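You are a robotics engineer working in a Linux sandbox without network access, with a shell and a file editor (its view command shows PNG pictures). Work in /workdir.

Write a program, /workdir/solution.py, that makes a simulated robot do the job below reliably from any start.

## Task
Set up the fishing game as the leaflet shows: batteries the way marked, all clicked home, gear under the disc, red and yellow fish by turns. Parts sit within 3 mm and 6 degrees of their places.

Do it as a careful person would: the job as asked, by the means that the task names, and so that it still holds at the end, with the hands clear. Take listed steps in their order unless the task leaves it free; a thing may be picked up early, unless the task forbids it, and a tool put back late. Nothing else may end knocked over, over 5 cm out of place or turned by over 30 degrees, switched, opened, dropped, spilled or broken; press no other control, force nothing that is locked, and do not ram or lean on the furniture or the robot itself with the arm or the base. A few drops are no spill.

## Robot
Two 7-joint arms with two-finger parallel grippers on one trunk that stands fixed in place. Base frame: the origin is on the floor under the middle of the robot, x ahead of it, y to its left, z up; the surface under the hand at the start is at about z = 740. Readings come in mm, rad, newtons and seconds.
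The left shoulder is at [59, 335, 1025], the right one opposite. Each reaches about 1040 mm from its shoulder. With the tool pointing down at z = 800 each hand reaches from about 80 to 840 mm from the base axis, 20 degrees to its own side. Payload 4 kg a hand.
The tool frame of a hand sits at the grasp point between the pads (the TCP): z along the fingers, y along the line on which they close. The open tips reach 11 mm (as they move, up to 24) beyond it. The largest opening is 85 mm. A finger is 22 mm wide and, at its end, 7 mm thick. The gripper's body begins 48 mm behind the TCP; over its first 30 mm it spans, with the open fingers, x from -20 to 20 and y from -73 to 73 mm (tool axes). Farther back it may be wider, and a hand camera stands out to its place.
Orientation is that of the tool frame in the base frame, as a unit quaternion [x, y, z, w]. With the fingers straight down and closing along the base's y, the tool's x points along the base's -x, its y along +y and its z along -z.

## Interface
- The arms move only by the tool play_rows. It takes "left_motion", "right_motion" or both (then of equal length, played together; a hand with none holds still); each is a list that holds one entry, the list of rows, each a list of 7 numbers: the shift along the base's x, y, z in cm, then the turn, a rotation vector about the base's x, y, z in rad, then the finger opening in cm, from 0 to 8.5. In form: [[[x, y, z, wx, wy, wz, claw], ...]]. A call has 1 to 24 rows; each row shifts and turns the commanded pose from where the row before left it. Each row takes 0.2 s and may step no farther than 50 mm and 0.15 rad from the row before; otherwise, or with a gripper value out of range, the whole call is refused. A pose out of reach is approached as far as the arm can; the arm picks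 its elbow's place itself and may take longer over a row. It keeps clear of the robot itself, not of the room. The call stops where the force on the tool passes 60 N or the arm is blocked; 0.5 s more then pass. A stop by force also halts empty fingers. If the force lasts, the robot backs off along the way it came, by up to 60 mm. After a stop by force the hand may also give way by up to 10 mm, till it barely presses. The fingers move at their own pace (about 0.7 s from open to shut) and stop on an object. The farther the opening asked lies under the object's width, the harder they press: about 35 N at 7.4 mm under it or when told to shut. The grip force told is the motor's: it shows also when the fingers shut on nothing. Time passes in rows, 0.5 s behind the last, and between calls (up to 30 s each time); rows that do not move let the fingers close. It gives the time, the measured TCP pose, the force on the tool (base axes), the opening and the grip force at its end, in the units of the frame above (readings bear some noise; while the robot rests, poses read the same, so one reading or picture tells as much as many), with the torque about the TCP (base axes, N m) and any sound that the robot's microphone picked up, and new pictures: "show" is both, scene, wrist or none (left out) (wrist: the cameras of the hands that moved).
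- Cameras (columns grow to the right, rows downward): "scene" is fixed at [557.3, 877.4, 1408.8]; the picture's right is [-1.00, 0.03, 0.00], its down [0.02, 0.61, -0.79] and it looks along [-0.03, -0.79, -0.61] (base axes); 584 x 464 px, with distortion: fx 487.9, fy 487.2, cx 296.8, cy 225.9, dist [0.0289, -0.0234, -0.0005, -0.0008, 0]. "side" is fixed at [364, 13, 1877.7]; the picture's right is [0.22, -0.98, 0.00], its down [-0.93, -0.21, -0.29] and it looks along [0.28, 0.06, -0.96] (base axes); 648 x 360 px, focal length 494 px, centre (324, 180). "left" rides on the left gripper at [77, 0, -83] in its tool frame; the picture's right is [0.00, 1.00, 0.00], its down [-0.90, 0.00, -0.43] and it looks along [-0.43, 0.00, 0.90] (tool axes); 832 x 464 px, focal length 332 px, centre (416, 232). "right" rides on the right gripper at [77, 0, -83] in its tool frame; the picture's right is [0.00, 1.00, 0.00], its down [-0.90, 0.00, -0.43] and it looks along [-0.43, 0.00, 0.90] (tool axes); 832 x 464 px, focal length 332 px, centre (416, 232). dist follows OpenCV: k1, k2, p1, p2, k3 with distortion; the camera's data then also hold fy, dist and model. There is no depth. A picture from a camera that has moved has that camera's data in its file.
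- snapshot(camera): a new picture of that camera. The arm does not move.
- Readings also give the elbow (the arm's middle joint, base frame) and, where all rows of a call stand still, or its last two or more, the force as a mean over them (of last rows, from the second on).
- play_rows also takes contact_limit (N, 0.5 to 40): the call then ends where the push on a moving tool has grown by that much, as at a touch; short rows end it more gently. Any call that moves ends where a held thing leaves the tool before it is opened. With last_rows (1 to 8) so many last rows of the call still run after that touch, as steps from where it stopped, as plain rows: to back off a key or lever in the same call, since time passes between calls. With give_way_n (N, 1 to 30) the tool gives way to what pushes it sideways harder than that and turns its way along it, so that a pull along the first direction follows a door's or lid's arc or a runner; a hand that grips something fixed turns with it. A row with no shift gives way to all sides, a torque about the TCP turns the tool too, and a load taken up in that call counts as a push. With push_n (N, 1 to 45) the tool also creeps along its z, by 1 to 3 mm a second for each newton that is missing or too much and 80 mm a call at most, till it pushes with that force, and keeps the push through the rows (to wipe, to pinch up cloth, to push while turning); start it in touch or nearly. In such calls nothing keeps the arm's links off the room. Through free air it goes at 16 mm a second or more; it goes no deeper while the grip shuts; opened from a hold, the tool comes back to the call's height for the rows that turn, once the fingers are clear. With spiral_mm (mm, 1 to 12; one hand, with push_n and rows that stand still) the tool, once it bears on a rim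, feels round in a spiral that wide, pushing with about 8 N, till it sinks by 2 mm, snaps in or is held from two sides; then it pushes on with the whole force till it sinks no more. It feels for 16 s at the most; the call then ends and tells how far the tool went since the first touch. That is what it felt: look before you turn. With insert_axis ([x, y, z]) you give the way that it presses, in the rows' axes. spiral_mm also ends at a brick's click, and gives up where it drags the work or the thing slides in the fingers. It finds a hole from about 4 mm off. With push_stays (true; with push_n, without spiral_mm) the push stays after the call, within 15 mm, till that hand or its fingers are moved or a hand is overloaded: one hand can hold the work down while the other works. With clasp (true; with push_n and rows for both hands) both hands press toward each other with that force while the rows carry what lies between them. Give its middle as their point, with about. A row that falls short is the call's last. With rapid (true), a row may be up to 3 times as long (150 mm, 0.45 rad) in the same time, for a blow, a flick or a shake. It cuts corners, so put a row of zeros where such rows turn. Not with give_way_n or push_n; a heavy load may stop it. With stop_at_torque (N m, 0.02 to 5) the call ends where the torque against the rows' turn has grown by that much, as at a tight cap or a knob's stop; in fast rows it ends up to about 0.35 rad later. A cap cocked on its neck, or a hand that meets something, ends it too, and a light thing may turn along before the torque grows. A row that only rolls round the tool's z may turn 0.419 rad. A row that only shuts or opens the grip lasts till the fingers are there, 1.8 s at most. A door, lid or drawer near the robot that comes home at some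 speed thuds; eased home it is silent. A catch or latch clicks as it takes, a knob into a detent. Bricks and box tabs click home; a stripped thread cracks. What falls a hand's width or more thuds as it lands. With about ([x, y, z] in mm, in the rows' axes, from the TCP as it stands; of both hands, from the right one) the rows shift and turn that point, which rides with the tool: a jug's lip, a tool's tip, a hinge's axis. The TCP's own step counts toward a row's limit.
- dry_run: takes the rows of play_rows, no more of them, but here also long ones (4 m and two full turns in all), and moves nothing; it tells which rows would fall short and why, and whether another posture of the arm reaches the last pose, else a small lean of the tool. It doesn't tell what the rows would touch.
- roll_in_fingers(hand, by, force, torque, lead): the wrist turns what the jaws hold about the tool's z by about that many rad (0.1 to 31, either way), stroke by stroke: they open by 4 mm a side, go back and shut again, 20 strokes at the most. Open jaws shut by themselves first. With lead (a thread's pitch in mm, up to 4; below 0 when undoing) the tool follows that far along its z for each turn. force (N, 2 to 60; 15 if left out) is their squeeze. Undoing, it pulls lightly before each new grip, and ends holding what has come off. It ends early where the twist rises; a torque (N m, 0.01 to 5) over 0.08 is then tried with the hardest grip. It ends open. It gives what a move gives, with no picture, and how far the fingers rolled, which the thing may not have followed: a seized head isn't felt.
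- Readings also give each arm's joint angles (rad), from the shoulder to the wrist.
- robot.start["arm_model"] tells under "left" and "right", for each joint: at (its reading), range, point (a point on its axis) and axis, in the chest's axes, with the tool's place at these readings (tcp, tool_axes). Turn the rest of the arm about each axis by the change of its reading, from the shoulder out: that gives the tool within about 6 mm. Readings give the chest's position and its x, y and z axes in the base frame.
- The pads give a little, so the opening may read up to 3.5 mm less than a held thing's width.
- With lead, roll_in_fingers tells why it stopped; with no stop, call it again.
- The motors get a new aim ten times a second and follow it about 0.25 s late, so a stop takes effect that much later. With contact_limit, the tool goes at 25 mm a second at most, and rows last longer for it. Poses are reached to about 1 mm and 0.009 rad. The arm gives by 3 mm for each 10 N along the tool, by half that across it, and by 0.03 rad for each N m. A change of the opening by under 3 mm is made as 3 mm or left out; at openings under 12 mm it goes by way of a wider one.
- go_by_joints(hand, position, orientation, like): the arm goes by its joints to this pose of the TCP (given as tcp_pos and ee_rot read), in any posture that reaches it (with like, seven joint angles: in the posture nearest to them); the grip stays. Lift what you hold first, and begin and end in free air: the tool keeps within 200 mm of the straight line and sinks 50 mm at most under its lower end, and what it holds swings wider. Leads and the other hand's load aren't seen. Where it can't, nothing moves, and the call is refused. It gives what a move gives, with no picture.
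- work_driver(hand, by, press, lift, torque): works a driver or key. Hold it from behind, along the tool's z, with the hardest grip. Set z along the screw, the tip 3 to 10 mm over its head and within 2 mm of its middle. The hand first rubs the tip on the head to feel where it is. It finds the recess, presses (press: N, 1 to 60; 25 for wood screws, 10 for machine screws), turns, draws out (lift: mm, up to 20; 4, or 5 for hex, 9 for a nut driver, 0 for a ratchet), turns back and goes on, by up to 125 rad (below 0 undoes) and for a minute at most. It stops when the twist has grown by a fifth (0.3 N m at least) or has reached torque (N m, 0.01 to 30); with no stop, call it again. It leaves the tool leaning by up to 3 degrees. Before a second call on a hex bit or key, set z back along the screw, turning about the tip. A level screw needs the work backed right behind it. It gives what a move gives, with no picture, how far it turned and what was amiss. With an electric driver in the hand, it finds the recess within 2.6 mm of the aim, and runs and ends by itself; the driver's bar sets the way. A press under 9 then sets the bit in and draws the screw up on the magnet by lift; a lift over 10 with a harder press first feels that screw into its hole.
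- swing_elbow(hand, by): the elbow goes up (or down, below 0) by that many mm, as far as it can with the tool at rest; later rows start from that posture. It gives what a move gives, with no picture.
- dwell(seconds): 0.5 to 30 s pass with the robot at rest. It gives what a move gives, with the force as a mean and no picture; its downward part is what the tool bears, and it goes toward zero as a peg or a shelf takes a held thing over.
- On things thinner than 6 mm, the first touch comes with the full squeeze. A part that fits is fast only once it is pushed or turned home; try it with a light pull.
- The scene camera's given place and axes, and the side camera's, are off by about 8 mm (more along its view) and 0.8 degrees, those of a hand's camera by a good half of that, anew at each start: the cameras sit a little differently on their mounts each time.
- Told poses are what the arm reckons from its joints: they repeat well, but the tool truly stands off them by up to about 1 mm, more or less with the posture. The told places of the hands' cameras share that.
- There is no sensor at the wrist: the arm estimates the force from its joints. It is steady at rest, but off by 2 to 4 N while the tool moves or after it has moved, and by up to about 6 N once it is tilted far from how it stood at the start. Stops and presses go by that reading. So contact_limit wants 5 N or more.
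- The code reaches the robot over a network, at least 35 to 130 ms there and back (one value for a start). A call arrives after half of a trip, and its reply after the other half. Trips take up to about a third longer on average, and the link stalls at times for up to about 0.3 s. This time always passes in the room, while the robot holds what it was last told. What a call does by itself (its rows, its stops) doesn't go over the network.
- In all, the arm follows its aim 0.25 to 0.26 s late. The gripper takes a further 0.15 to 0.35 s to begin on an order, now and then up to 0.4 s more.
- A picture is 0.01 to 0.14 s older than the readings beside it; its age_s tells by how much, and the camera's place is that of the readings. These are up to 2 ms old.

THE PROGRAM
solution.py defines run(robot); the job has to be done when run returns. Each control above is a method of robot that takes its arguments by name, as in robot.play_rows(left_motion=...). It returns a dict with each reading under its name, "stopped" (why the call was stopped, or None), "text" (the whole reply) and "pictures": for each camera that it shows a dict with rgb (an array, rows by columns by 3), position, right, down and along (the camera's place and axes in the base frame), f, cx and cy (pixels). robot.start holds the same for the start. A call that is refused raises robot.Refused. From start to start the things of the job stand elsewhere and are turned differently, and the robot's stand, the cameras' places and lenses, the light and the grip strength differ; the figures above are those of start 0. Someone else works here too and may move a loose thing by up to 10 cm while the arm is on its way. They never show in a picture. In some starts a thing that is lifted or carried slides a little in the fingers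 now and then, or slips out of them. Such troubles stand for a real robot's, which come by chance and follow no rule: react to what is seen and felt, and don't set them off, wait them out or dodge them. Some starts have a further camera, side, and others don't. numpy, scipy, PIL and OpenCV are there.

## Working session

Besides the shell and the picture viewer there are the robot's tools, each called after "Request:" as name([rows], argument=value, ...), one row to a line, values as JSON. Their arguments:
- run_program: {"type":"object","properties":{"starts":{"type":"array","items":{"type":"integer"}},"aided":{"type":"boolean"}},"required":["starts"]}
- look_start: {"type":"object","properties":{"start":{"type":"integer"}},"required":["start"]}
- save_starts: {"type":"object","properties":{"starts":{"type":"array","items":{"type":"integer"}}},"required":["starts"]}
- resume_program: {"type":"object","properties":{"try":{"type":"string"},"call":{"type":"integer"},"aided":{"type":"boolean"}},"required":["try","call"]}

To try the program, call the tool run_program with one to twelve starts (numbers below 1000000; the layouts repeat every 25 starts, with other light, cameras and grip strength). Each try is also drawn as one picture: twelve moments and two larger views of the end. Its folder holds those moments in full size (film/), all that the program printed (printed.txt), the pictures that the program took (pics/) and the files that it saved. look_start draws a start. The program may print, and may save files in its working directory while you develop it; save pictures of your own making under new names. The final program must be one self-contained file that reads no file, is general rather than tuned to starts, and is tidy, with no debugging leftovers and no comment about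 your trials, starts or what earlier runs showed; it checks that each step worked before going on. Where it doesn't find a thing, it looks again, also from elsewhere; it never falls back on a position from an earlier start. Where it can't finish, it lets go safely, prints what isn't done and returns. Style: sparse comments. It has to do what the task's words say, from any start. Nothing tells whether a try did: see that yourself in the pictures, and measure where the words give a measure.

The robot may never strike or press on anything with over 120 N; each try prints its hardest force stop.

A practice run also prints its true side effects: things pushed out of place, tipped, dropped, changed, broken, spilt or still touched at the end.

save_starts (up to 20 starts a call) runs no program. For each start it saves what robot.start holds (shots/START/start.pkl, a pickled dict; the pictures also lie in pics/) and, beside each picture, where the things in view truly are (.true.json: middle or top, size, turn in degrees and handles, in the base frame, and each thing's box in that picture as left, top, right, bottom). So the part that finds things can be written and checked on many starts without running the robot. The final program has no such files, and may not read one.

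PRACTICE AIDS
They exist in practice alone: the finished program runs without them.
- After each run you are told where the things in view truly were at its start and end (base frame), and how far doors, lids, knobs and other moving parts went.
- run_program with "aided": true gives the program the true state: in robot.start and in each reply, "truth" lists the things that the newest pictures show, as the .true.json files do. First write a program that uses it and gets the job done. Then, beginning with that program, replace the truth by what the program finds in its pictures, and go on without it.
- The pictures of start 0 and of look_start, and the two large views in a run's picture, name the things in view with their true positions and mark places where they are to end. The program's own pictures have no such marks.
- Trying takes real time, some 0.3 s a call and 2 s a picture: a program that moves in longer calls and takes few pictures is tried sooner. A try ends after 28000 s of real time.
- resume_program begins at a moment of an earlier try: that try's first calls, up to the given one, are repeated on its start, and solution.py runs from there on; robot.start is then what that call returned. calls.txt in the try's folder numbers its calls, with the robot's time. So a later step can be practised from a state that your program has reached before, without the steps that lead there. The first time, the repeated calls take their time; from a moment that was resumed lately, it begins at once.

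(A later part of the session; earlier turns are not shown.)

```bash
cd /workdir && cat src/10_geometry.py src/20_parts.py
```

```text
"""Sets up the fishing game. Lengths are in mm and angles in degrees; poses are 4 x 4 matrices."""
from contextlib import suppress
from copy import copy
from dataclasses import dataclass, field
from functools import lru_cache
from itertools import chain, product

import cv2
import numpy as np
from scipy.ndimage import maximum_filter1d
from scipy.spatial import ConvexHull
from scipy.spatial.transform import Rotation

TABLE = 740.0
X, Y, Z = np.eye(3)


# ---------------------------------------------------------------- geometry

def frame(position=(0, 0, 0), axes=np.eye(3)):
    pose = np.eye(4)
    pose[:3, :3], pose[:3, 3] = axes, position
    return pose


def turn(vector):
    return Rotation.from_rotvec(np.radians(vector)).as_matrix()


def turn_of(axes):
    return np.degrees(Rotation.from_matrix(axes).as_rotvec())


def flat(x, y, z, yaw=0.0):
    return frame((x, y, z), turn(Z * yaw))


def inverse(pose):
    return frame(-pose[:3, 3] @ pose[:3, :3], pose[:3, :3].T)


def apply(pose, points):
    return np.asarray(points, float) @ pose[:3, :3].T + pose[:3, 3]


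def shifted(pose, by):
    return frame(pose[:3, 3] + by, pose[:3, :3])


def turned_about(pose, vector, point):
    axes = turn(vector)
    return frame(point - axes @ point, axes) @ pose


def norm(vector):
    return np.linalg.norm(vector, axis=-1)


def unit(vector):
    return vector / (norm(vector) + 1e-12)


def wrap(angle, period=360):
    return (angle + period / 2) % period - period / 2


def heading(vector):
    return np.degrees(np.arctan2(vector[1], vector[0]))


def angle_between(a, b):
    return np.degrees(np.arccos(np.clip(unit(a) @ unit(b), -1, 1)))


def angle_about(a, b, axis):
    return np.degrees(np.arctan2(np.cross(a, b) @ axis, a @ b))


def swing(a, b):
    """The shortest turn vector that takes direction a to direction b."""
    return unit(np.cross(a, b) + 1e-9 * X) * angle_between(a, b)


def polar(radius, angle):
    return radius * np.array([np.cos(np.radians(angle)), np.sin(np.radians(angle))])


def pointing_down(position, yaw):
    """A tool pose whose camera looks toward the heading yaw."""
    return frame(position, turn(Z * yaw) @ np.diag([-1.0, 1, -1]))


def nudged(pose, change, point):
    """The pose turned about a point and shifted; change holds the shift, then the turn."""
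    return shifted(turned_about(pose, change[3:], point), change[:3])


def first(pair):
    return pair[0]


def spaced(start, end, step):
    return np.linspace(start, end, int(np.ceil(np.max(np.abs(np.subtract(end, start))) / step)) + 1)


def circle(radius, z, at=(0, 0), step=2):
    angles = np.linspace(0, 360, int(2 * np.pi * radius / step) + 8, endpoint=False)
    return np.c_[at + polar(radius, angles).T, np.full(len(angles), z)]


def lathe(profile, at=(0, 0), step=2):
    """Points on the surface that a profile of (radius, z) pairs sweeps about the z axis."""
    return np.vstack([circle(*ring, at, step) for a, b in zip(profile, profile[1:])
                      for ring in spaced(a, b, step)])


def box(x0, x1, y0, y1, z0, z1, step=2):
    """Points on the faces of a box."""
    grid = np.stack(np.meshgrid(spaced(x0, x1, step), spaced(y0, y1, step), spaced(z0, z1, step)), -1)
    grid = grid.reshape(-1, 3)
    return grid[((grid == [x0, y0, z0]) | (grid == [x1, y1, z1])).any(1)]


# ---------------------------------------------------------------- shapes

WOOD, PALE, BLACK, RED, PINK, YELLOW, GREEN, TEAL, BLUE, HOLE, ANY = (1 << bit for bit in range(11))
UPRIGHT, ON_SIDE, ON_EDGE, UPSIDE_DOWN = (turn(v) for v in (0 * X, 90 * Y, -90 * X, 180 * X))


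def paleness(rgb):
    return rgb.min(-1) / (rgb.max(-1) + 1e-3)


def greyness(rgb):
    return np.clip(paleness(rgb), 0.66, 0.8) * 5


def darkness(rgb):
    return -np.log(rgb.mean(-1) + 0.03)


@dataclass(eq=False)
class Kind:
    """Convex pieces with their tones, in the order in which they cover each other from above.

    Patches are pieces that show without a sharp outline. Marks are points at which a cue is
    high; they tell the turn about z where the outline does not. Grips are (point, closing
    directions or None for any across z, width, how far the tips reach past the point, cost).
    """
    name: str
    count: int
    tone: int
    pieces: list
    rests: tuple = (UPRIGHT,)
    round: bool = True
    period: float = 360
    patches: tuple = ()
    marks: np.ndarray = None
    cue: object = darkness
    grips: tuple = ()

    def __post_init__(self):
        self.skin = np.vstack([points for points, _ in [*self.pieces, *self.patches]])
        self.pieces, self.patches = ([(corners(points), tone) for points, tone in group]
                                     for group in (self.pieces, self.patches))
        self.hull = corners(self.skin)
        self.middle = (self.hull.min(0) + self.hull.max(0)) / 2 * (Z if self.round else 1)
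        self.radius = norm(self.hull - self.middle).max()
        self.spins = wrap(np.arange(0, self.period, 1.5 if self.round else 180), self.period)

    def moved(self, start, end):
        return norm(apply(end, self.hull) - apply(start, self.hull)).max()

    def righting(self, axes):
        """The smallest turn that brings these axes to one of the rests."""
        ups = [turn(Z * yaw) @ rest[2] for rest in self.rests
               for yaw in ([heading(axes[2]) - heading(rest[2])] if self.round else [0, 180])]
        return min((swing(axes @ up, Z) for up in ups), key=norm)

    def resting(self, axes, place, floor):
        """The pose with these axes whose middle is over the place and whose foot is on the floor."""
        x, y = place[:2] - (axes @ self.middle)[:2]
        return frame((x, y, floor - (self.hull @ axes[2]).min()), axes)


def corners(points):
    return points[ConvexHull(points if np.ptp(points[:, 2]) else points[:, :2]).vertices]


def fish(colour, tone, sheen):
    body = lathe([(0, 0), (10.5, 0), (11.1, 4), (11.7, 10), (12, 18), (12, 26), (10.7, 33), (8.5, 38), (7, 40), (0, 40)])
    eyes = [(*polar(11.6, angle + aside), 30.5) for angle in (-125, -55) for aside in range(-15, 16, 5)]
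    return Kind(f"{colour} fish", 3, tone, [(body, tone | sheen), (circle(6.6, 39.9), HOLE)], (UPRIGHT, turn(88 * Y)),
                marks=np.array(eyes), cue=paleness,
                grips=[((0, 0, 24), None, 24, 6, 0), ((0, 0, 20), [Z, -Z], 40, 5, 4)])


SOCKETS = [(146, 64), (146, -64)]
TUBES = [(-28, 51), (28, 51)]
POCKETS = [polar(54, angle) for angle in range(0, 360, 60)]
REEL = lathe([(0, 2.5), (9, 2.5), (9, 10.5), (0, 10.5)]) @ turn(90 * X).T + 75 * Z
BASE = Kind("base", 1, BLUE, [
    (np.vstack([box(80.3, 171.7, -79.7, 79.7, 14, 19), box(81.2, 170.8, -78.8, 78.8, 20, 20)]), BLUE),
    (lathe([(81.9, 14), (81.9, 46), (80.3, 48), (77, 48)]), BLUE),
    (box(97, 167, -35, 35, 20, 20), ANY),
    *[(box(x, x + 4.3, -31.5, 31.5, 20, 44), ANY) for x in (102, 157.7)],
    *[(box(102, 162, y - 1.5, y + 1.5, 20, 36), ANY) for y in (-30, 0, 30)],
    *[(lathe([(10.9, 20), (10.9, 50), (7, 50)], at), BLUE) for at in SOCKETS],
    (lathe([(11, 20), (11, 32), (5, 32)]), ANY), (circle(11, 32), PALE),
    (lathe([(5, 32), (5, 70), (3.2, 73), (0, 73)]), ANY), (box(55, 61, -3, 3, 20, 31), ANY)],
    round=False, patches=[(box(-98, 182, -95, 95, 0, 14, 3), WOOD), (lathe([(0, 20), (77, 20)]), BLUE),
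                          (box(106, 158, -28, 28, 20, 20), PALE)])
HOLDER = Kind("holder", 1, WOOD, [
    (box(-45, 45, -70, 70, 0, 10), WOOD), *[(lathe([(10, 10), (10, 40), (8, 40)], at), ANY) for at in TUBES]],
    round=False, marks=np.vstack([circle(radius, 40, at) for at in TUBES for radius in (2, 6)]))
LEAFLET = Kind("leaflet", 1, PALE, [(box(0, 300, -212, 212, 0, 2) @ turn(-55 * Y).T, ANY)], round=False)
BATTERY = Kind("battery", 2, RED | BLACK, [
    (lathe([(0, -24), (12.8, -24), (12.8, 9)]), BLACK), (lathe([(12.8, 9), (12.8, 24), (0, 24)]), RED | PINK)],
    (ON_SIDE, UPRIGHT, UPSIDE_DOWN), grips=[((0, 0, 0), None, 25.6, 4, 0), ((0, 0, 1), [Z, -Z], 50, 6, 3)])
COVER = Kind("cover", 1, YELLOW, [
    (box(-32.8, 32.8, -35, 35, 0, 23), YELLOW | WOOD), (box(-32.8, 32.8, -35, 35, 21, 23), YELLOW),
    (box(-15.5, 15.5, -7, 7, 23, 36), YELLOW)],
    (UPRIGHT, ON_SIDE, ON_EDGE, UPSIDE_DOWN), round=False, period=180,
    grips=[((0, 0, 30), [Y, -Y], 14, 4.5, 0), ((0, 0, 14), [X, -X], 65.6, 8, 2), ((0, 0, 14), [Y, -Y], 70, 8, 2)])
GEAR = Kind("gear", 1, PALE, [
    (lathe([(0, 0), (13.5, 0), (13.5, 11), (0, 11)]), ANY), (circle(12.9, 11), PALE),
    (box(-3.25, 3.25, -3.25, 3.25, 11, 11), HOLE)],
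    period=90, marks=box(-2.8, 2.8, -2.8, 2.8, 11, 11, 1), grips=[((0, 0, 7), None, 26.7, 4, 0)])
DISC = Kind("disc", 1, TEAL, [
    (lathe([(0, 8.5), (75, 8.5), (75, 27), (17, 27)]), TEAL), *[(circle(13, 27, at), HOLE) for at in POCKETS],
    (lathe([(17, 27), (17, 41), (0, 41)]), TEAL), (circle(5.3, 41), HOLE)],
    period=60, marks=np.vstack([circle(11, 27, at, 8) for at in POCKETS]), grips=[((0, 0, 35), None, 34, 5.5, 0)],
    patches=[(lathe([(75, 0), (75, 8.5)]), GREEN)])
CAP = Kind("hub cap", 1, PINK, [
    (lathe([(0, 0), (14.8, 0), (14.8, 12.5), (7, 15)]), PINK), (lathe([(6.4, 15), (6.4, 17.5), (0, 18)]), YELLOW)],
    (UPRIGHT, ON_SIDE, UPSIDE_DOWN), grips=[((0, 0, 7), None, 29.7, 4, 0)])
ROD = Kind("rod", 2, GREEN, [
    (lathe([(0, 0), (5.9, 0), (5.9, 62), (3.35, 66)]), GREEN), (lathe([(3.35, 66), (2.3, 140), (0, 140)]), GREEN),
    (REEL, ANY), (lathe([(3.5, 98), (3.5, 109)], (5, 0)), ANY)],
    (UPRIGHT, ON_EDGE), marks=REEL[::5], cue=greyness,
    grips=[((0, 0, 128), None, 5.4, 14, 0), ((0, 0, 46), None, 11.8, 4, 1.5), ((0, 0, 40), None, 11.8, 2.3, 4),
           ((0, 0, 12), None, 11.8, 4, 4), ((0, 0, 128), None, 5, 3.5, 4)])
RED_FISH, YELLOW_FISH = fish("red", RED, PINK), fish("yellow", YELLOW, GREEN)
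FLOORS = [BASE, DISC, HOLDER, COVER]
KINDS = [DISC, HOLDER, COVER, BATTERY, CAP, RED_FISH, YELLOW_FISH, ROD, GEAR]


def tip_reach(width):
    return np.sqrt(57.15 ** 2 - (width / 2 - 5.3) ** 2) - 32.7


def both_sides(pieces):
    return [points * (1, side, 1) for points in pieces for side in (1, -1)]


def pads(width):
    y, z = width / 2, tip_reach(width)
    return both_sides([np.vstack([box(-11, 11, y, y + 6.1, z - 37.5, z - 3.5, 4),
                                  box(-8.2, 8.2, y, y + 6.1, z, z, 3)])])


@lru_cache(200)
def fingers(width):
    y, z = width / 2, tip_reach(width)
    link = np.vstack([box(-14, 14, y + 14, y + 24, z - 50, z - 48, 7), box(-14, 14, 30, 73, -75, -75, 10)])
    return pads(width) + both_sides([box(-8, 8, y + 5, y + 13, z - 42, z - 7, 4),
                                     box(-12, 12, y, y + 15, z - 70, z - 37, 6), link])


PALM = box(-22, 22, -40, 40, -100, -50, 10)
WRIST = np.vstack([box(-20, 20, -70, 70, -100, -48, 10), box(65, 100, -20, 20, -115, -77, 10),
                   box(-62, -37, -18, 18, -122, -78, 10), box(35, 80, -46, 46, -185, -120, 10),
                   lathe([(38, -85), (38, -135), (46, -140), (46, -355)], step=14)])
```

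```bash
cd /workdir && cat src/30_vision.py
```

```text
# ---------------------------------------------------------------- pictures

FOCAL, CENTRE, SHAPE = 331.5, np.array([415.5, 231.5]), (464, 832)
TABLE_COLOUR = 0.55 * np.array([1.14, 1, 0.76], np.float32)


def sample(image, uv):
    spots = uv.reshape(len(uv), -1, 2).astype(np.float32)
    return cv2.remap(image, spots, None, cv2.INTER_LINEAR).reshape(uv.shape[:-1] + image.shape[2:])


def grown(mask, pixels):
    return cv2.dilate(np.uint8(mask > 0), np.ones((2 * pixels + 1,) * 2, np.uint8)) > 0


def fill(canvas, uv, value):
    hull = cv2.convexHull(np.round(16 * np.clip(uv, -9000, 9000)).astype(np.int32))
    cv2.fillConvexPoly(canvas, hull, int(value), shift=4)


def balanced(rgb):
    """Evens out the drift of the table's tint across a picture, and the picture's brightness."""
    shade = np.log(cv2.resize(rgb, None, fx=1 / 8, fy=1 / 8, interpolation=cv2.INTER_AREA) / TABLE_COLOUR)
    tint = shade - shade[..., 1:2]
    table = (shade[..., 1] > -0.9) & (abs(tint @ (1, 0, 0.3)) < 0.05) & (abs(tint[..., 2] + 0.02) < 0.11)
    mean = cv2.GaussianBlur(np.dstack([tint * table[..., None], table]), (0, 0), 7)
    level = shade[..., 1][table].sum() / (table.sum() + 300)
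    return rgb * cv2.resize(np.exp(-mean[..., :3] / (mean[..., 3:] + 0.05) - float(level)), SHAPE[::-1])


class Camera:
    def __init__(self):
        self.mount = frame((76.9, 0, -83), turn(-25.49 * Y) @ turn(90 * Z))
        self.gain, self.calibrated = None, False


class View:
    """A hand camera's picture, balanced on the table's colour and sorted into tones."""

    def __init__(self, camera, rgb, tool, width):
        self.camera, self.tool, self.width, self.depth = camera, tool, width, {}
        self.clear = ~grown(self.paint([(points, ANY) for points in fingers(width) + [PALM]], tool), 2)
        rgb = rgb + np.float32(0.5)
        if camera.gain is None:
            uv = self.project(box(280, 800, -550, 450, TABLE, TABLE, 10))
            colours = sample(rgb, uv[sample(self.clear.astype(np.float32), uv) == 1])
            tints = np.log(colours / colours[:, 1:2])
            typical = colours[norm(tints - np.median(tints, 0)) < 0.12]
            camera.gain = TABLE_COLOUR / typical.mean(0)
        self.rgb = balanced(rgb * camera.gain)
        hue, vivid, value = cv2.split(cv2.cvtColor(cv2.GaussianBlur(self.rgb, (0, 0), 0.7), cv2.COLOR_RGB2HSV))
        hue, bright = (hue + 90) % 360 - 90, value > 0.6

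        def band(low, high, least):
            return (hue > low) & (hue <= high) & (vivid > least)
        rules = {RED: band(-3, 18, 0.55), PINK: band(-40, 0, 0.3) | band(0, 10, 0.3) & (vivid < 0.6),
                 YELLOW: band(38, 68, 0.63) | band(50, 68, 0.42) | (band(40, 68, 0.52) | band(45, 68, 0.4)) & bright,
                 GREEN: band(68, 150, 0.33), TEAL: band(150, 201, 0.2), BLUE: band(201, 245, 0.33),
                 BLACK: (value < 0.5) & (vivid < np.interp(value, (0.2, 0.3, 0.4), (0.42, 0.33, 0.24))),
                 PALE: (value > 0.25) & (vivid < 0.24), WOOD: band(18, 35, 0.39)}
        self.tones = sum(np.uint16(tone) * rule for tone, rule in rules.items())

    @property
    def pose(self):
        return self.tool @ self.camera.mount

    def project(self, points, pose=None):
        seen = apply(inverse(self.pose if pose is None else pose), points)
        return seen[..., :2] / np.maximum(seen[..., 2:], 5) * FOCAL + CENTRE

    def rays(self, uv):
        rays = (np.asarray(uv) - CENTRE) / FOCAL @ self.pose[:3, :2].T + self.pose[:3, 2]
        return rays / norm(rays)[..., None]

    def ground(self, uv, z):
        """Where the rays of these pixels meet the height z."""
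        rays = self.rays(uv)
        return self.pose[:3, 3] + rays * (z - self.pose[2, 3]) / np.minimum(rays[..., 2:], -0.01)

    def paint(self, pieces, pose, corner=(0, 0), scale=1, shape=SHAPE):
        canvas = np.zeros(shape, np.uint16)
        from_below = (self.pose[:3, 3] - pose[:3, 3]) @ pose[:3, 2] < 0
        for points, tone in pieces[::-1 if from_below else 1]:
            fill(canvas, (self.project(apply(pose, points)) - corner) * scale, tone)
        return canvas

    def depths(self, points):
        """A coarse depth picture of the points."""
        depth = np.full(np.floor_divide(SHAPE, 4), 9999, np.float32)
        cells = (self.project(points) // 4).astype(int)[:, ::-1]
        inside = ((cells >= 0) & (cells < depth.shape)).all(1)
        np.minimum.at(depth, tuple(cells[inside].T), norm(points[inside] - self.pose[:3, 3]).astype(np.float32))
        return cv2.erode(depth, np.ones((3, 3), np.uint8))

    def grain(self):
        """The direction of the picture's edges as a doubled angle, so that their brighter side does not count."""
        shade = np.log(cv2.GaussianBlur(self.rgb, (0, 0), 0.8) + 0.06)
        squares = (cv2.Sobel(shade, -1, 1, 0) + 1j * cv2.Sobel(shade, -1, 0, 1)) ** 2
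        grain = self.clear * squares.sum(2) / (abs(squares).sum(2) + 0.5)
        return np.dstack([grain.real, grain.imag])

    def outline(self, pieces, pose, clear):
        """Points of the pieces that lie on a visible edge, with their pixels, normals and tones."""
        found = []
        for points, tone in pieces:
            if tone == ANY:
                continue
            uv = self.project(apply(pose, points))
            order = cv2.convexHull(uv.astype(np.float32), returnPoints=False)[:, 0]
            order = np.r_[order, order[0]]
            sides = np.diff(uv[order], axis=0)
            lengths = np.r_[0, np.cumsum(norm(sides))]
            along = np.arange(1, lengths[-1], np.clip(lengths[-1] / 150, 1.5, 20))
            side = sides[np.searchsorted(lengths, along) - 1]
            spots = np.column_stack([np.interp(along, lengths, values) for values in points[order].T])
            found.append(np.c_[spots, side[:, ::-1] * (1, -1) / norm(side)[:, None], np.full(len(side), tone)])
        points, normals, tones = np.split(np.vstack(found), [3, 5], axis=1)
        uv = self.project(apply(pose, points))
        across = np.round(uv[:, None] + normals[:, None] * np.array([-1.5, 2, 4])[:, None])
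        same = sample(self.paint(pieces, pose), across) == tones
        keep = (same == (True, False, False)).all(1) & sample(clear.astype(np.uint8), across).all(1)
        return points[keep], uv[keep], normals[keep], tones[keep].astype(int)

    def edges(self, pieces, pose, clear, reach):
        """The outline's points that have an edge within reach, those edges, and their share."""
        points, uv, normals, tones = self.outline(pieces, pose, clear)
        if not len(points):
            return points, uv, normals, 0

        def across(steps):
            return uv[:, None] + normals[:, None] * steps[:, None]
        steps = np.arange(-reach - 3, reach + 3.1, 0.5)
        shades = np.log(sample(self.rgb, across(steps)) + 0.06)
        own = np.where(tones == HOLE, -4 * shades.mean(2), sample(self.tones, np.round(across(steps))) & tones > 0)
        drop = cv2.filter2D(own, -1, -np.sign(np.arange(-6.0, 7))[None] / 6)
        drop /= np.maximum(drop.max(1, keepdims=True), 1)
        sharp = norm(cv2.filter2D(shades, -1, np.array([[-1, -2, -2, 0, 2, 2, 1]]) / 5))
        hidden = cv2.dilate(1 - sample(clear.astype(np.uint8), np.round(across(steps))), np.ones((1, 9), np.uint8))
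        peaks = (sharp == cv2.dilate(sharp, np.ones((1, 7), np.uint8))) & (hidden == 0)
        scores = (peaks * np.minimum(sharp / 0.15, 1) * (0.4 + 0.6 * drop))[:, 6:-6]
        rows, shifts = np.arange(len(uv)), np.mgrid[-reach:reach + 1, -reach:reach + 1].reshape(2, -1)
        moves = normals @ shifts[:, norm(shifts.T) <= reach]
        support = cv2.GaussianBlur(scores, (9, 1), 1.6)[rows[:, None], np.round(2 * (moves + reach)).astype(int)]
        agreed = moves[:, np.argmax(support.sum(0) * (1 - abs(moves).max(0) / (5 * reach))), None]
        best = np.argmax(scores ** 2 / (1 + ((steps[6:-6] - agreed) / (0.2 * reach + 0.5)) ** 2), 1)
        found = scores[rows, best] > 0.25
        before, at, after = (sharp[rows, best + k] for k in (5, 6, 7))
        uv = uv + normals * (steps[6 + best] + (after - before) / (8 * at - 4 * (after + before) + 1e-6))[:, None]
        return points[found], uv[found], normals[found], np.clip(2 * scores[rows, best] - 0.5, 0, 1).mean()


def fit(sights, poses_for, spread, reaches, start=0):
    """The changes, each within about its spread, that lay outlines on the pictures' edges.

    Sights are (view, pieces, clear pixels, weight); poses_for(changes) gives a pose for each.
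    """
    spread = np.asarray(spread, float)
    change = np.zeros(len(spread)) + start
    for reach in reaches:
        edges = [view.edges(pieces, pose, clear, reach)
                 for (view, pieces, clear, _), pose in zip(sights, poses_for(change))]
        trust = np.concatenate([np.full(len(found[0]), 75 * sight[3] / max(len(found[0]), 30))
                                for sight, found in zip(sights, edges)])

        def gaps(trial):
            return np.concatenate([((sight[0].project(apply(pose, points)) - uv) * normals).sum(1)
                                   for sight, pose, (points, uv, normals, _) in zip(sights, poses_for(trial), edges)])
        gap = gaps(change)
        slopes = np.column_stack([(gaps(change + step) - gap) / 0.01 for step in 0.01 * np.eye(len(spread))])
        step = np.zeros(len(spread))
        for softness in (2, 3, 5, 5):
            weighted = slopes.T * trust / (1 + ((gap + slopes @ step) * softness / reach) ** 2)
            step = -np.linalg.solve(weighted @ slopes + np.diag(spread ** -2), weighted @ gap + change / spread ** 2)
        change += step
    return change


def slid(kind, hold, before, now):
    """The pose in the hand of a part that had the pose hold in an earlier picture."""
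    pose, old, new = before.tool @ hold, before.grain(), now.grain()
    rows, columns = np.nonzero(grown(before.paint(kind.pieces, pose), 2) & (norm(old) > 0.3))
    ranges = before.depths(apply(pose, kind.skin))[rows // 4, columns // 4]
    keep = np.flatnonzero(ranges < 9999)[::len(rows) // 800 + 1]
    if len(keep) < 30:
        return hold
    points = before.pose[:3, 3] + before.rays(np.c_[columns, rows][keep]) * ranges[keep, None]
    points, old = apply(inverse(pose), points), old[rows[keep], columns[keep]]

    def scored(down, drop, tilt):
        moved = nudged(hold, np.r_[drop * down, tilt * Y], (tip_reach(now.width) - 6) * Z)
        there = sample(new, now.project(apply(now.tool @ moved, points)))
        match = (old * there).sum() / np.sqrt((old ** 2).sum() * (there ** 2).sum() + 1)
        return match - 0.06 * bool(drop) - 0.11 * bool(tilt), moved
    downs = [unit(-view.tool[2, :3] * (1, 0, 1)) for view in (before, now)]
    return max((scored(down, drop, tilt) for down in downs
                for drop in spaced(-6, 15, 0.5) for tilt in spaced(-12, 12, 1)), key=first)[1]


def likeness(view, kind, pose, tones, clear, slack=0.0):
    """How well the picture shows the kind within slack mm of the pose: the match, the part in sight, the pose."""
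    middle = apply(pose, kind.middle)
    uv = view.project(apply(pose, kind.hull))
    low, high = np.maximum(uv.min(0), -300), np.minimum(uv.max(0), np.add(SHAPE[::-1], 300))
    if (high - low < 4).any():
        return 0, 0, pose
    scale = min(1, (120 if kind.radius > 45 else 40) / np.sqrt(np.prod(high - low)))
    play = int(np.ceil(slack * scale * FOCAL / norm(middle - view.pose[:3, 3])))
    rim = 10 if kind.radius > 100 else 3
    corner, size = np.floor(low) - rim / scale, ((high - low) * scale).astype(int) + 2 * rim + 2
    model = view.paint(kind.pieces, pose, corner, scale, size[::-1])
    shrink = np.c_[scale * np.eye(2), play - scale * corner]
    tones, clear = (cv2.warpAffine(image.astype(np.uint16), shrink, size + 2 * play, flags=cv2.INTER_NEAREST)
                    for image in (tones, clear))

    def overlap(image, stencil):
        return cv2.matchTemplate((image * clear).astype(np.float32), stencil.astype(np.float32), cv2.TM_CCORR)
    own = {tone for _, tone in kind.pieces if tone < HOLE}
    body = (model > 0) & (model < HOLE)
    in_sight = overlap(1, body)
    spill = overlap(tones & int(np.bitwise_or.reduce([*own])) > 0, grown(model, rim) & (model == 0))
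    hits = sum(overlap(tones & tone > 0, model == tone) for tone in own)
    match = hits / (np.maximum(in_sight, 0.3 * body.sum()) + spill + 1)
    row, column = np.unravel_index(match.argmax(), match.shape)
    place = view.ground(view.project(middle) + (np.array([column, row]) - play) / scale, middle[2])
    return match[row, column], in_sight[row, column] / (body.sum() + 1), shifted(pose, place - middle)
```

```bash
cd /workdir && cat src/35_scene.py
```

```text
# ---------------------------------------------------------------- the things on the table

def on_table(points):
    x, y = points[..., 0], points[..., 1]
    return (x > 220) & (x < 1060) & (y > -740) & (y < 620)


class Relief:
    """A height map of some things."""

    def __init__(self, things):
        self.maps = {0: np.full((650, 900), TABLE, np.float32)}
        for thing in things:
            points = apply(thing.pose, thing.kind.skin)
            np.maximum.at(self.maps[0], self.cells(points), points[:, 2].astype(np.float32))
        self.maps[0] = cv2.morphologyEx(self.maps[0], cv2.MORPH_CLOSE, np.ones((3, 3), np.uint8))

    def cells(self, points):
        return tuple(np.clip((points[:, :2] + (0, 900)) // 2, 0, (649, 899)).astype(int).T)

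    def heights(self, points, margin=0):
        if margin not in self.maps:
            disc = cv2.getStructuringElement(cv2.MORPH_ELLIPSE, (margin // 2 * 2 + 1,) * 2)
            self.maps[margin] = cv2.dilate(self.maps[0], disc)
        return self.maps[margin][self.cells(points)]

    def gap(self, points):
        """How high the lowest of the points are above what is under them."""
        foot = points[:, 2].min()
        return foot - float(np.median(self.heights(points[points[:, 2] < foot + 1])))

    def overlap(self, points, margin):
        """How far the points must rise to be clear of all that comes within margin of them sideways."""
        return float((self.heights(points, margin) - points[:, 2]).max())


@dataclass(eq=False)
class Thing:
    """A thing with its pose, which is relative to its carrier once it is seated on one."""
    kind: Kind
    place: np.ndarray
    carrier: object = None
    sights: list = field(default_factory=list)
    votes: np.ndarray = 0
    view: View = None
    askew: bool = False
    doubted: bool = False

    @property
    def pose(self):
        return self.carrier.pose @ self.place if self.carrier else self.place

    @pose.setter
    def pose(self, pose):
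        self.place = inverse(self.carrier.pose) @ pose if self.carrier else pose

    @property
    def middle(self):
        return apply(self.pose, self.kind.middle)

    def attach(self, carrier):
        pose, self.carrier = self.pose, carrier
        self.pose, self.sights, self.votes, self.askew = pose, [], self.votes / 5, False

    def refit(self, sights, spread, reaches=(6, 3, 2), axes=UPRIGHT):
        """Fits the pose; spread says how far it may shift along and turn about the axes."""
        pose, middle = self.pose, self.middle

        def changed(change):
            return nudged(pose, (change.reshape(2, 3) @ axes.T).ravel(), middle)
        change = fit(sights, lambda trial: [changed(trial)] * len(sights), spread, reaches)
        self.pose = changed(change)
        return change

    def spin(self, view, clear):
        """Turns the thing about its z to where its marks have shown best."""
        kind = self.kind
        marks = kind.marks @ turn(kind.spins[:, None] * Z).transpose(0, 2, 1)
        uv = view.project(apply(self.pose, marks))
        cue, seen = kind.cue(sample(view.rgb, uv)), sample(clear.astype(np.float32), uv)
        eye = apply(inverse(self.pose), view.pose[:3, 3]) - kind.marks.mean(0)
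        if kind.cue is paleness:
            seen = seen * np.clip(5 * (marks * (1, 1, 0.08) / 12) @ unit(eye) - 0.5, 0, 1)
        if seen.max() > 0.5:
            self.votes = self.votes + (seen * (cue - np.median(cue[seen > 0.5]) - 0.1)).sum(1) / norm(eye) ** 3
            best = self.votes.argmax()
            self.place, self.votes = self.place @ flat(0, 0, 0, kind.spins[best]), np.roll(self.votes, -best)


def blobs(mask):
    """Pixel count and middle of each patch, largest first."""
    solid = cv2.morphologyEx(mask.astype(np.uint8), cv2.MORPH_OPEN, np.ones((3, 3), np.uint8))
    _, _, stats, middles = cv2.connectedComponentsWithStats(solid)
    return sorted(zip(stats[1:, cv2.CC_STAT_AREA], middles[1:]), key=lambda blob: -blob[0])[:12]


def best_pose(view, kind, uv, floor, tones, clear):
    """The resting pose near a pixel that matches the picture best, and its match."""
    def tried(pose, slack, yaw=0):
        pose = turned_about(pose, Z * yaw, apply(pose, kind.middle))
        match, seen, pose = likeness(view, kind, pose, tones, clear, slack * kind.radius + 4)
        return match + 0.15 * (seen - 1), pose

    def best(options, count):
        return sorted(options, key=first, reverse=True)[:count]
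    results = []
    for rest in kind.rests:
        place = view.ground(uv, apply(kind.resting(rest, 0 * X, floor), kind.middle)[2])
        sweeps = [range(0, 360, 15), [0], [-10, -5, 0, 5, 10], [-2, 0, 2]]
        if kind.round and abs(rest[2, 2]) > 0.9:
            sweeps = [[0]] * 4
        options = [(0, kind.resting(rest, place, floor))]
        for yaws, slack, count in zip(sweeps, (0.6, 0.2, 0.1, 0.05), (8, 2, 1, 1)):
            options = best([tried(pose, slack, yaw) for _, pose in options for yaw in yaws], count)
        results.append((options[0][0] - 0.06 * (rest is not kind.rests[0]), options[0][1]))
    return best(results, 1)[0]


def spots_in_space(kind, pictures, place):
    """The points near a place at which several pictures show the kind's tone, best first."""
    grid = np.mgrid[-250:251:5, -250:251:5, 5:100:5].T + np.r_[place[:2], TABLE]
    grid, size = grid.reshape(-1, grid.shape[2], 3), np.median(np.ptp(kind.hull, axis=0))
    shown = np.sort([sample(cv2.GaussianBlur(np.float32((tones & kind.tone > 0) & clear), (0, 0), 0.4 * size),
                            view.project(grid)) for view, tones, clear in pictures], axis=0)
    support = np.sqrt(shown).sum(0) * (shown[-2] > 0.15)
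    for _ in range(3):
        if support.max() > 0:
            spot = grid.reshape(-1, 3)[support.argmax()]
            support[norm(grid - spot) < kind.radius + 15] = 0
            yield spot


def pose_in_space(kind, pictures, spot, floors):
    """The pose near a spot, at any slant, that matches several pictures best, and its match."""
    def compared(pose, slack):
        return [likeness(view, kind, pose, tones, clear, slack) for view, tones, clear in pictures]

    def judged(pose):
        match, seen = np.array([result[:2] for result in compared(pose, 1)]).T
        return match @ seen / max(seen.sum(), 1.7), pose

    def centred(pose, slack):
        middle = apply(pose, kind.middle)
        stiffness, pull = 0.003 * np.eye(3), 0
        for (view, _, _), (match, seen, found) in zip(pictures, compared(pose, slack)):
            ray = unit(middle - view.pose[:3, 3])
            across = match ** 2 * seen * (np.eye(3) - np.outer(ray, ray))
            stiffness, pull = stiffness + across, pull + across @ (found - pose)[:3, 3]
        return judged(shifted(pose, np.linalg.solve(stiffness, pull)))

    def sharpened(pose):
        thing = Thing(kind, pose)
        thing.refit([(view, kind.pieces, clear, 1) for view, _, clear in pictures], (6, 6, 6, 8, 8, 8), (6, 4, 3, 2, 2))
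        shares = [view.edges(kind.pieces, thing.pose, clear, 1)[3] for view, _, clear in pictures]
        skin = apply(thing.pose, kind.skin)
        gaps = skin[:, 2] - floors.heights(skin)
        unlikely = 3 * np.mean(gaps < -3) + np.clip((gaps.min() - 3) / 30, 0, 0.25)
        unlikely += np.interp(norm(kind.righting(pose[:3, :3])), (0, 90, 120), (0, 0.15, 1))
        return judged(thing.pose)[0] + np.mean(shares) - unlikely, thing.pose

    def rested(pose):
        pose = turned_about(pose, kind.righting(pose[:3, :3]), apply(pose, kind.middle))
        return shifted(pose, -floors.gap(apply(pose, kind.skin)) * Z)

    def distinct(options, count):
        kept = []
        for match, pose in sorted(options, key=first, reverse=True):
            if len(kept) < count and all(angle_between(pose[:3, 2], other[:3, 2]) > 25 for _, other in kept):
                kept.append((match, pose))
        return kept
    chance = np.random.default_rng(0)
    slants = [turn(Z * yaw) @ turn(chance.normal(0, 12, 3)) @ rest for rest in kind.rests for yaw in range(0, 360, 10)]
    slants += list(Rotation.random(200, chance).as_matrix())
    options = [centred(frame(spot - axes @ kind.middle, axes), 0.6 * kind.radius + 4) for axes in slants]
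    for spread, count in ((14, 10), (9, 8), (5, 6), (3, 5)):
        options = [max([(match, pose)] + [centred(turned_about(pose, lean, apply(pose, kind.middle)), 8)
                                          for lean in chance.normal(0, spread, (16, 3))], key=first)
                   for match, pose in distinct(options, count)]
    flip = turned_about(np.eye(4), 180 * X, Z * (kind.pieces[0][0].min(0) + kind.pieces[0][0].max(0)) / 2)
    poses = [pose for _, pose in options] + [max(options, key=first)[1] @ flip]
    return judged(max(map(sharpened, poses + [rested(pose) for pose in poses]), key=first)[1])


def rough_base(view, kind, clear):
    spots = [uv for area, uv in blobs(grown((view.tones & BLUE > 0) & clear, 1))[:3]
             if area > 1500 and on_table(view.ground(uv, TABLE))]
    return max((best_pose(view, kind, uv, TABLE, view.tones, clear) for uv in spots), key=first, default=(0, None))


def shows_bore(view, pose):
    bore, face = (sample(view.rgb, view.project(apply(pose, points))).mean()
                  for points in (box(-2, 2, -2, 2, 11, 11), circle(8, 11)))
    return bore < 0.75 * face


def find_leaflet(views):
    """Seen from above, the leaflet's foot is a long pale strip at the same place in all views."""
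    x, y = np.mgrid[650:1050:3, -500:500:3]
    grid = np.dstack([x, y, np.full(x.shape, TABLE)])
    total, count = 0.0067, 0.01
    for view in views:
        colours, clear = (sample(image, view.project(grid)) for image in (view.rgb, view.clear.astype(np.float32)))
        total, count = total + clear * np.clip(colours[..., 2] / (colours[..., 0] + 1e-3), 0.66, 0.8), count + clear
    results = []
    for yaw in range(-20, 21):
        back, side = np.tensordot(turn(-yaw * Z)[:2, :2], np.mgrid[-99:100:3, -240:241:3], 1)
        paper = (back > 0) & (back < 15) & (abs(side) < 210)
        around = (abs(back) < 15) & (abs(side) < 235) & ~paper
        step = cv2.filter2D(total / count, -1, paper / paper.sum() - around / around.sum())
        results.append((step.max(), flat(*grid.reshape(-1, 3)[step.argmax()], yaw)))
    step, pose = max(results, key=first)
    return [Thing(LEAFLET, pose)] if step > 0.035 else []


def calibrate(camera, views, base):
    """Corrects the camera's mount by its views of the base and of the finger pads."""
    mount, edge = camera.mount, np.zeros(SHAPE, bool)
    edge[:335] = True
    sights = [(view, BASE.pieces, ~grown(~view.clear, 25), 1) for view in views]
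    sights += [(view, [(corners(pad), HOLE) for pad in pads(view.width)], edge, 1 / len(views)) for view in views]

    def poses_for(change):
        undo = mount @ inverse(mount @ frame(change[:3], turn(change[3:6])))
        moved = base @ flat(change[6], change[7], 0, change[8])
        return ([view.tool @ undo @ inverse(view.tool) @ moved for view in views]
                + [view.tool @ undo for view in views])
    spread = [6, 6, 6, 0.6, 0.6, 0.6, 30, 30, 10]
    change = fit(sights[:len(views)], poses_for, spread, (30, 30, 20, 12, 6, 3))
    change = fit(sights, poses_for, spread, (8, 4, 2), change)
    shares = np.reshape([view.edges(pieces, pose, clear, 2)[3]
                         for (view, pieces, clear, _), pose in zip(sights, poses_for(change))], (2, -1))
    if shares[0].min() > 0.65 and shares[1].max() > 0.55:
        camera.mount, camera.calibrated = mount @ frame(change[:3], turn(change[3:6])), True


class Scene:
    def __init__(self):
        self.things, self.kept = [], {}
        self.base, self.held = Thing(BASE, np.eye(4), doubted=True), None
        self.seated = []

    def of(self, *kinds):
        return [thing for thing in self.things if thing.kind in kinds]

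    def loose(self, kind):
        return [thing for thing in self.of(kind) if not thing.carrier and not thing.doubted]

    def riders(self, thing):
        """The fish in the disc, which are followed as part of it."""
        return [part for part in self.seated if part.carrier is thing and thing.kind is DISC]

    def relief(self, *without):
        without += (self.held, *[thing for thing in self.seated if thing.kind is BATTERY])
        return Relief([thing for thing in self.things if thing not in without])

    def in_the_way(self, kind, pose):
        """The loose parts that lie where a thing of this kind is to go."""
        room = Relief([Thing(kind, pose)])
        return [thing for thing in self.things if thing.kind.grips and not thing.carrier
                and room.heights(apply(thing.pose, thing.kind.skin)).max() > TABLE]

    def floors(self, kind):
        """The relief of what a thing of this kind may lie on."""
        things = [thing for thing in self.of(*FLOORS)
                  if kind.grips and thing.kind is not kind and thing is not self.held]
        key = np.round([thing.pose[:3] * (50, 50, 50, 0.3) for thing in things]).tobytes()
        if key not in self.kept:
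            self.kept = {**dict(list(self.kept.items())[-4:]), key: Relief(things)}

    def clear_for(self, view, thing):
        """The pixels at which nothing comes between the camera and the thing."""
        for other in [thing] + self.things:
            if other not in view.depth:
                view.depth[other] = view.depths(apply(other.pose, other.kind.skin))
        own = np.where(view.depth[thing] < 9999, view.depth[thing], norm(thing.middle - view.pose[:3, 3]))
        others = [other for other in self.things if other not in [thing] + self.riders(thing)]
        nearest = np.min([own] + [view.depth[other] for other in others], axis=0)
        return view.clear & (nearest > own - 4).repeat(4, 0).repeat(4, 1)

    def settle(self, thing):
        """Rests a thing squarely on what is under it, if it nearly does."""
        kind, axes = thing.kind, thing.pose[:3, :3]
        lean = kind.righting(axes)
        if norm(lean) < (2 if kind is ROD and axes[2, 2] < 0.5 else 9):
            thing.pose = turned_about(thing.pose, lean, thing.middle)
        gap = self.floors(kind).gap(apply(thing.pose, kind.skin))
        if -15 < gap < (25 if kind is ROD and axes[2, 2] > 0.98 else 5):
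            thing.pose = shifted(thing.pose, -gap * Z)

    def follow(self, view, thing):
        """Fits the thing to the picture; false if it is not there, None if the picture cannot tell."""
        kind, clear = thing.kind, self.clear_for(view, thing)
        if kind is BASE or kind is DISC and thing in self.seated:
            return self.trace(view, thing, clear)
        sight = (view, kind.pieces, clear, 1)
        match, seen, pose = likeness(view, kind, thing.pose, view.tones, clear, 12)
        if seen < 0.45:
            return None
        if match < (0.8 if kind is DISC else 0.5):
            return None if match > 0.2 and (seen < 0.8 or kind is ROD) and kind is not DISC else False
        distance = norm(view.pose[:3, 3] - thing.middle)
        if thing.view and distance > 280 and seen < 0.7 and kind.grips:
            return None
        if kind is COVER and seen > 0.8:
            other, _, crosswise = likeness(view, kind, pose @ flat(0, 0, 0, 90), view.tones, clear, 4)
            thing.votes += (match - other) * (seen - 0.8) / distance ** 3
            pose, thing.votes = crosswise if thing.votes < 0 else pose, abs(thing.votes)
        fits = []
        for thing.pose in (shifted(pose, thing.middle - apply(pose, kind.middle)), pose):
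            thing.refit([sight], (5, 5, 0.1, 0.1, 0.1, 1 if kind.round else 10))
            fits.append((view.edges(kind.pieces, thing.pose, clear, 1)[3], thing.pose))
        thing.pose = pose = max(fits, key=first)[1]
        thing.view = view
        if kind.grips and distance < 280 and seen > 0.7 and not thing.carrier:
            thing.sights = thing.sights[-2:] + [sight]
            if len(thing.sights) > 1:
                thing.refit(thing.sights, (6, 6, 4, 5, 5, 10))
            if min(old.edges(pieces, thing.pose, free, 2)[3] for old, pieces, free, _ in thing.sights) < 0.4:
                thing.pose, thing.sights = pose, [sight]
        if not thing.carrier and not thing.askew:
            self.settle(thing)
        if kind.marks is not None:
            thing.spin(view, clear)
        thing.refit([sight], (5, 5, 0.3, 0.1, 0.1, 10), (4, 2))
        return True

    def trace(self, view, thing, clear):
        """Follows the base or the disc on it by edges alone, of which a small part is enough."""
        pieces = thing.kind.pieces + [(apply(part.place, points), tone)
                                      for part in self.riders(thing) for points, tone in part.kind.pieces]
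        if len(view.outline(pieces, thing.pose, clear)[0]) < 50:
            return None
        before, sights = thing.place, [(view, pieces, clear, 1)]
        for spin in (0, 7, -7, 14, -14, 21, -21, 28, -28) if thing.carrier else [0]:
            if thing.carrier:
                thing.place = flat(0, 0, before[2, 3], heading(before[:, 0]) + spin)
                thing.refit(sights, (1, 1, 0.01, 0.01, 0.01, 5), (12, 6, 3, 2))
            else:
                thing.place = flat(*before[:2, 3], TABLE, heading(before[:, 0]))
                thing.refit(sights, (3, 3, 0.3, 0.1, 0.1, 2), (10, 5, 3, 2))
            points, _, _, share = view.edges(pieces, thing.pose, clear, 2)
            thing.match = len(points), share  # dbg
            if share > 0.5 and (thing.kind.moved(before, thing.place) < 6 or share > 0.62 and len(points) > 90):
                thing.view, thing.doubted = view, False
                return True
        thing.place, thing.doubted = before, True
        return False

    def search(self, view, kind, tones, clear):
        for area, uv in blobs((tones & kind.tone > 0) & clear):
            place = view.ground(uv, TABLE + 20)
            size = np.sqrt(area) * apply(inverse(view.pose), place)[2] / FOCAL
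            if not on_table(place) or size < 0.3 * np.median(np.ptp(kind.hull, axis=0)):
                continue
            match, pose = best_pose(view, kind, uv, TABLE, tones, clear)
            gap = self.floors(kind).gap(apply(pose, kind.skin))
            if gap < -3 and match > 0.3:
                match, pose = best_pose(view, kind, uv, TABLE - gap, tones, clear)
            thing = Thing(kind, pose)
            if match < 0.5 or not self.follow(view, thing):
                continue
            match, seen, _ = likeness(view, kind, thing.pose, tones, self.clear_for(view, thing) & clear)
            thing.match = np.round([match, seen], 2)  # dbg
            if match + 0.15 * (seen - 1) > 0.68 and (kind is not GEAR or shows_bore(view, thing.pose)):
                self.things.append(thing)
                self.explain(view, thing, tones, clear)

    def search_base(self, view):
        """Looks for the base together with the parts that are on it."""
        whole, clear = copy(BASE), view.clear
        whole.pieces = BASE.pieces + [
            (apply(inverse(self.base.pose) @ thing.pose, points), tone if thing.kind in FLOORS and tone < HOLE else ANY)
            for thing in self.seated for points, tone in thing.kind.pieces]
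        if self.held:
            clear = clear & (view.paint(self.held.kind.pieces, self.held.pose) == 0)
        match, pose = rough_base(view, whole, clear)
        if match > 0.65:
            found = Thing(whole, pose)
            found.refit([(view, whole.pieces, clear, 1)], (10, 10, 0.1, 0.1, 0.1, 10), (20, 10, 5, 3))
            points, _, _, share = view.edges(whole.pieces, found.pose, clear, 3)
            if share > 0.55 and len(points) > 120:
                self.base.pose, self.base.view, self.base.doubted, view.depth = found.pose, view, False, {}
                self.things += [self.base] * (self.base not in self.things)

    def search_holder(self, view, tones, clear):
        """Rods that are not known elsewhere count as standing in the holder till it is seen empty."""
        for holder in self.of(HOLDER):
            for at in TUBES:
                rod = Thing(ROD, holder.pose @ flat(*at, 10))
                vacant = all(norm(other.middle - rod.middle) > 25 for other in self.of(ROD))
                found = vacant and self.follow(view, rod)
                if found or found is None and len(self.of(ROD)) < ROD.count:
                    self.things.append(rod)
                    self.explain(view, rod, tones, clear)

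    def explain(self, view, thing, tones, clear):
        """Takes a known thing out of the picture."""
        pieces = thing.kind.pieces + thing.kind.patches
        for tone in {tone for _, tone in pieces}:
            area = grown(view.paint([piece for piece in pieces if piece[1] == tone], thing.pose), 3)
            if thing.kind in FLOORS:
                tones[area] &= ~np.uint16(tone)
            else:
                clear[area] = False

    def unexplained(self, view):
        tones, clear = view.tones.copy(), view.clear.copy()
        for thing in self.things:
            self.explain(view, thing, tones, clear)
        return tones, clear

    def bears_out(self, view, thing):
        clear = self.clear_for(view, thing)
        match, seen, _ = likeness(view, thing.kind, thing.pose, view.tones, clear, 1)
        return seen < 0.6 or match > 0.65 and view.edges(thing.kind.pieces, thing.pose, clear, 3)[3] > 0.45

    def hunt(self, kind, place, views, known):
        """Finds a part that may lie in any way, in pictures of one place from several sides."""
        for thing in [thing for thing in self.things if thing.kind.grips and not thing.carrier and thing not in known]:
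            raised = apply(thing.pose, thing.kind.hull)[:, 2].min() > TABLE + 2 and thing.kind is not ROD
            if raised or not all(self.bears_out(view, thing) for view in views):
                self.things.remove(thing)
        if any(thing not in known for thing in self.loose(kind)):
            return
        pictures = [(view, *self.unexplained(view)) for view in views]
        for spot in spots_in_space(kind, pictures, place):
            thing = Thing(kind, frame(spot - kind.rests[0] @ kind.middle + 8 * Z, kind.rests[0]))
            near = [(view, tones, clear & self.clear_for(view, thing)) for view, tones, clear in pictures]
            match, pose = pose_in_space(kind, near, spot, self.floors(kind))
            thing.pose = pose
            thing.match = round(match, 2)  # dbg
            if match > 0.55:
                self.settle(thing)
                thing.askew = kind.moved(pose, thing.pose) > 3.5
                thing.pose = pose if thing.askew else thing.pose
                thing.sights = [(view, kind.pieces, clear, 1) for view, _, clear in near
                                if view.edges(kind.pieces, pose, clear, 2)[3] > 0.45]
                self.things.append(thing)
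                return

    def notice(self, view):
        """Brings the list of things up to date with a new picture."""
        if self.base in self.things:
            self.follow(view, self.base)
        if self.base.doubted:
            self.search_base(view)
        if self.base.doubted:
            return
        for disc in self.of(DISC):
            if disc in self.seated:
                self.follow(view, disc)
        for kind in KINDS:
            for thing in self.loose(kind):
                if self.follow(view, thing) is False:
                    self.things.remove(thing)
        tones, clear = self.unexplained(view)
        for kind in KINDS:
            if kind is ROD:
                self.search_holder(view, tones, clear)
            if sum(thing.view is view or bool(thing.carrier) for thing in self.of(kind)) < kind.count:
                self.search(view, kind, tones, clear)
```

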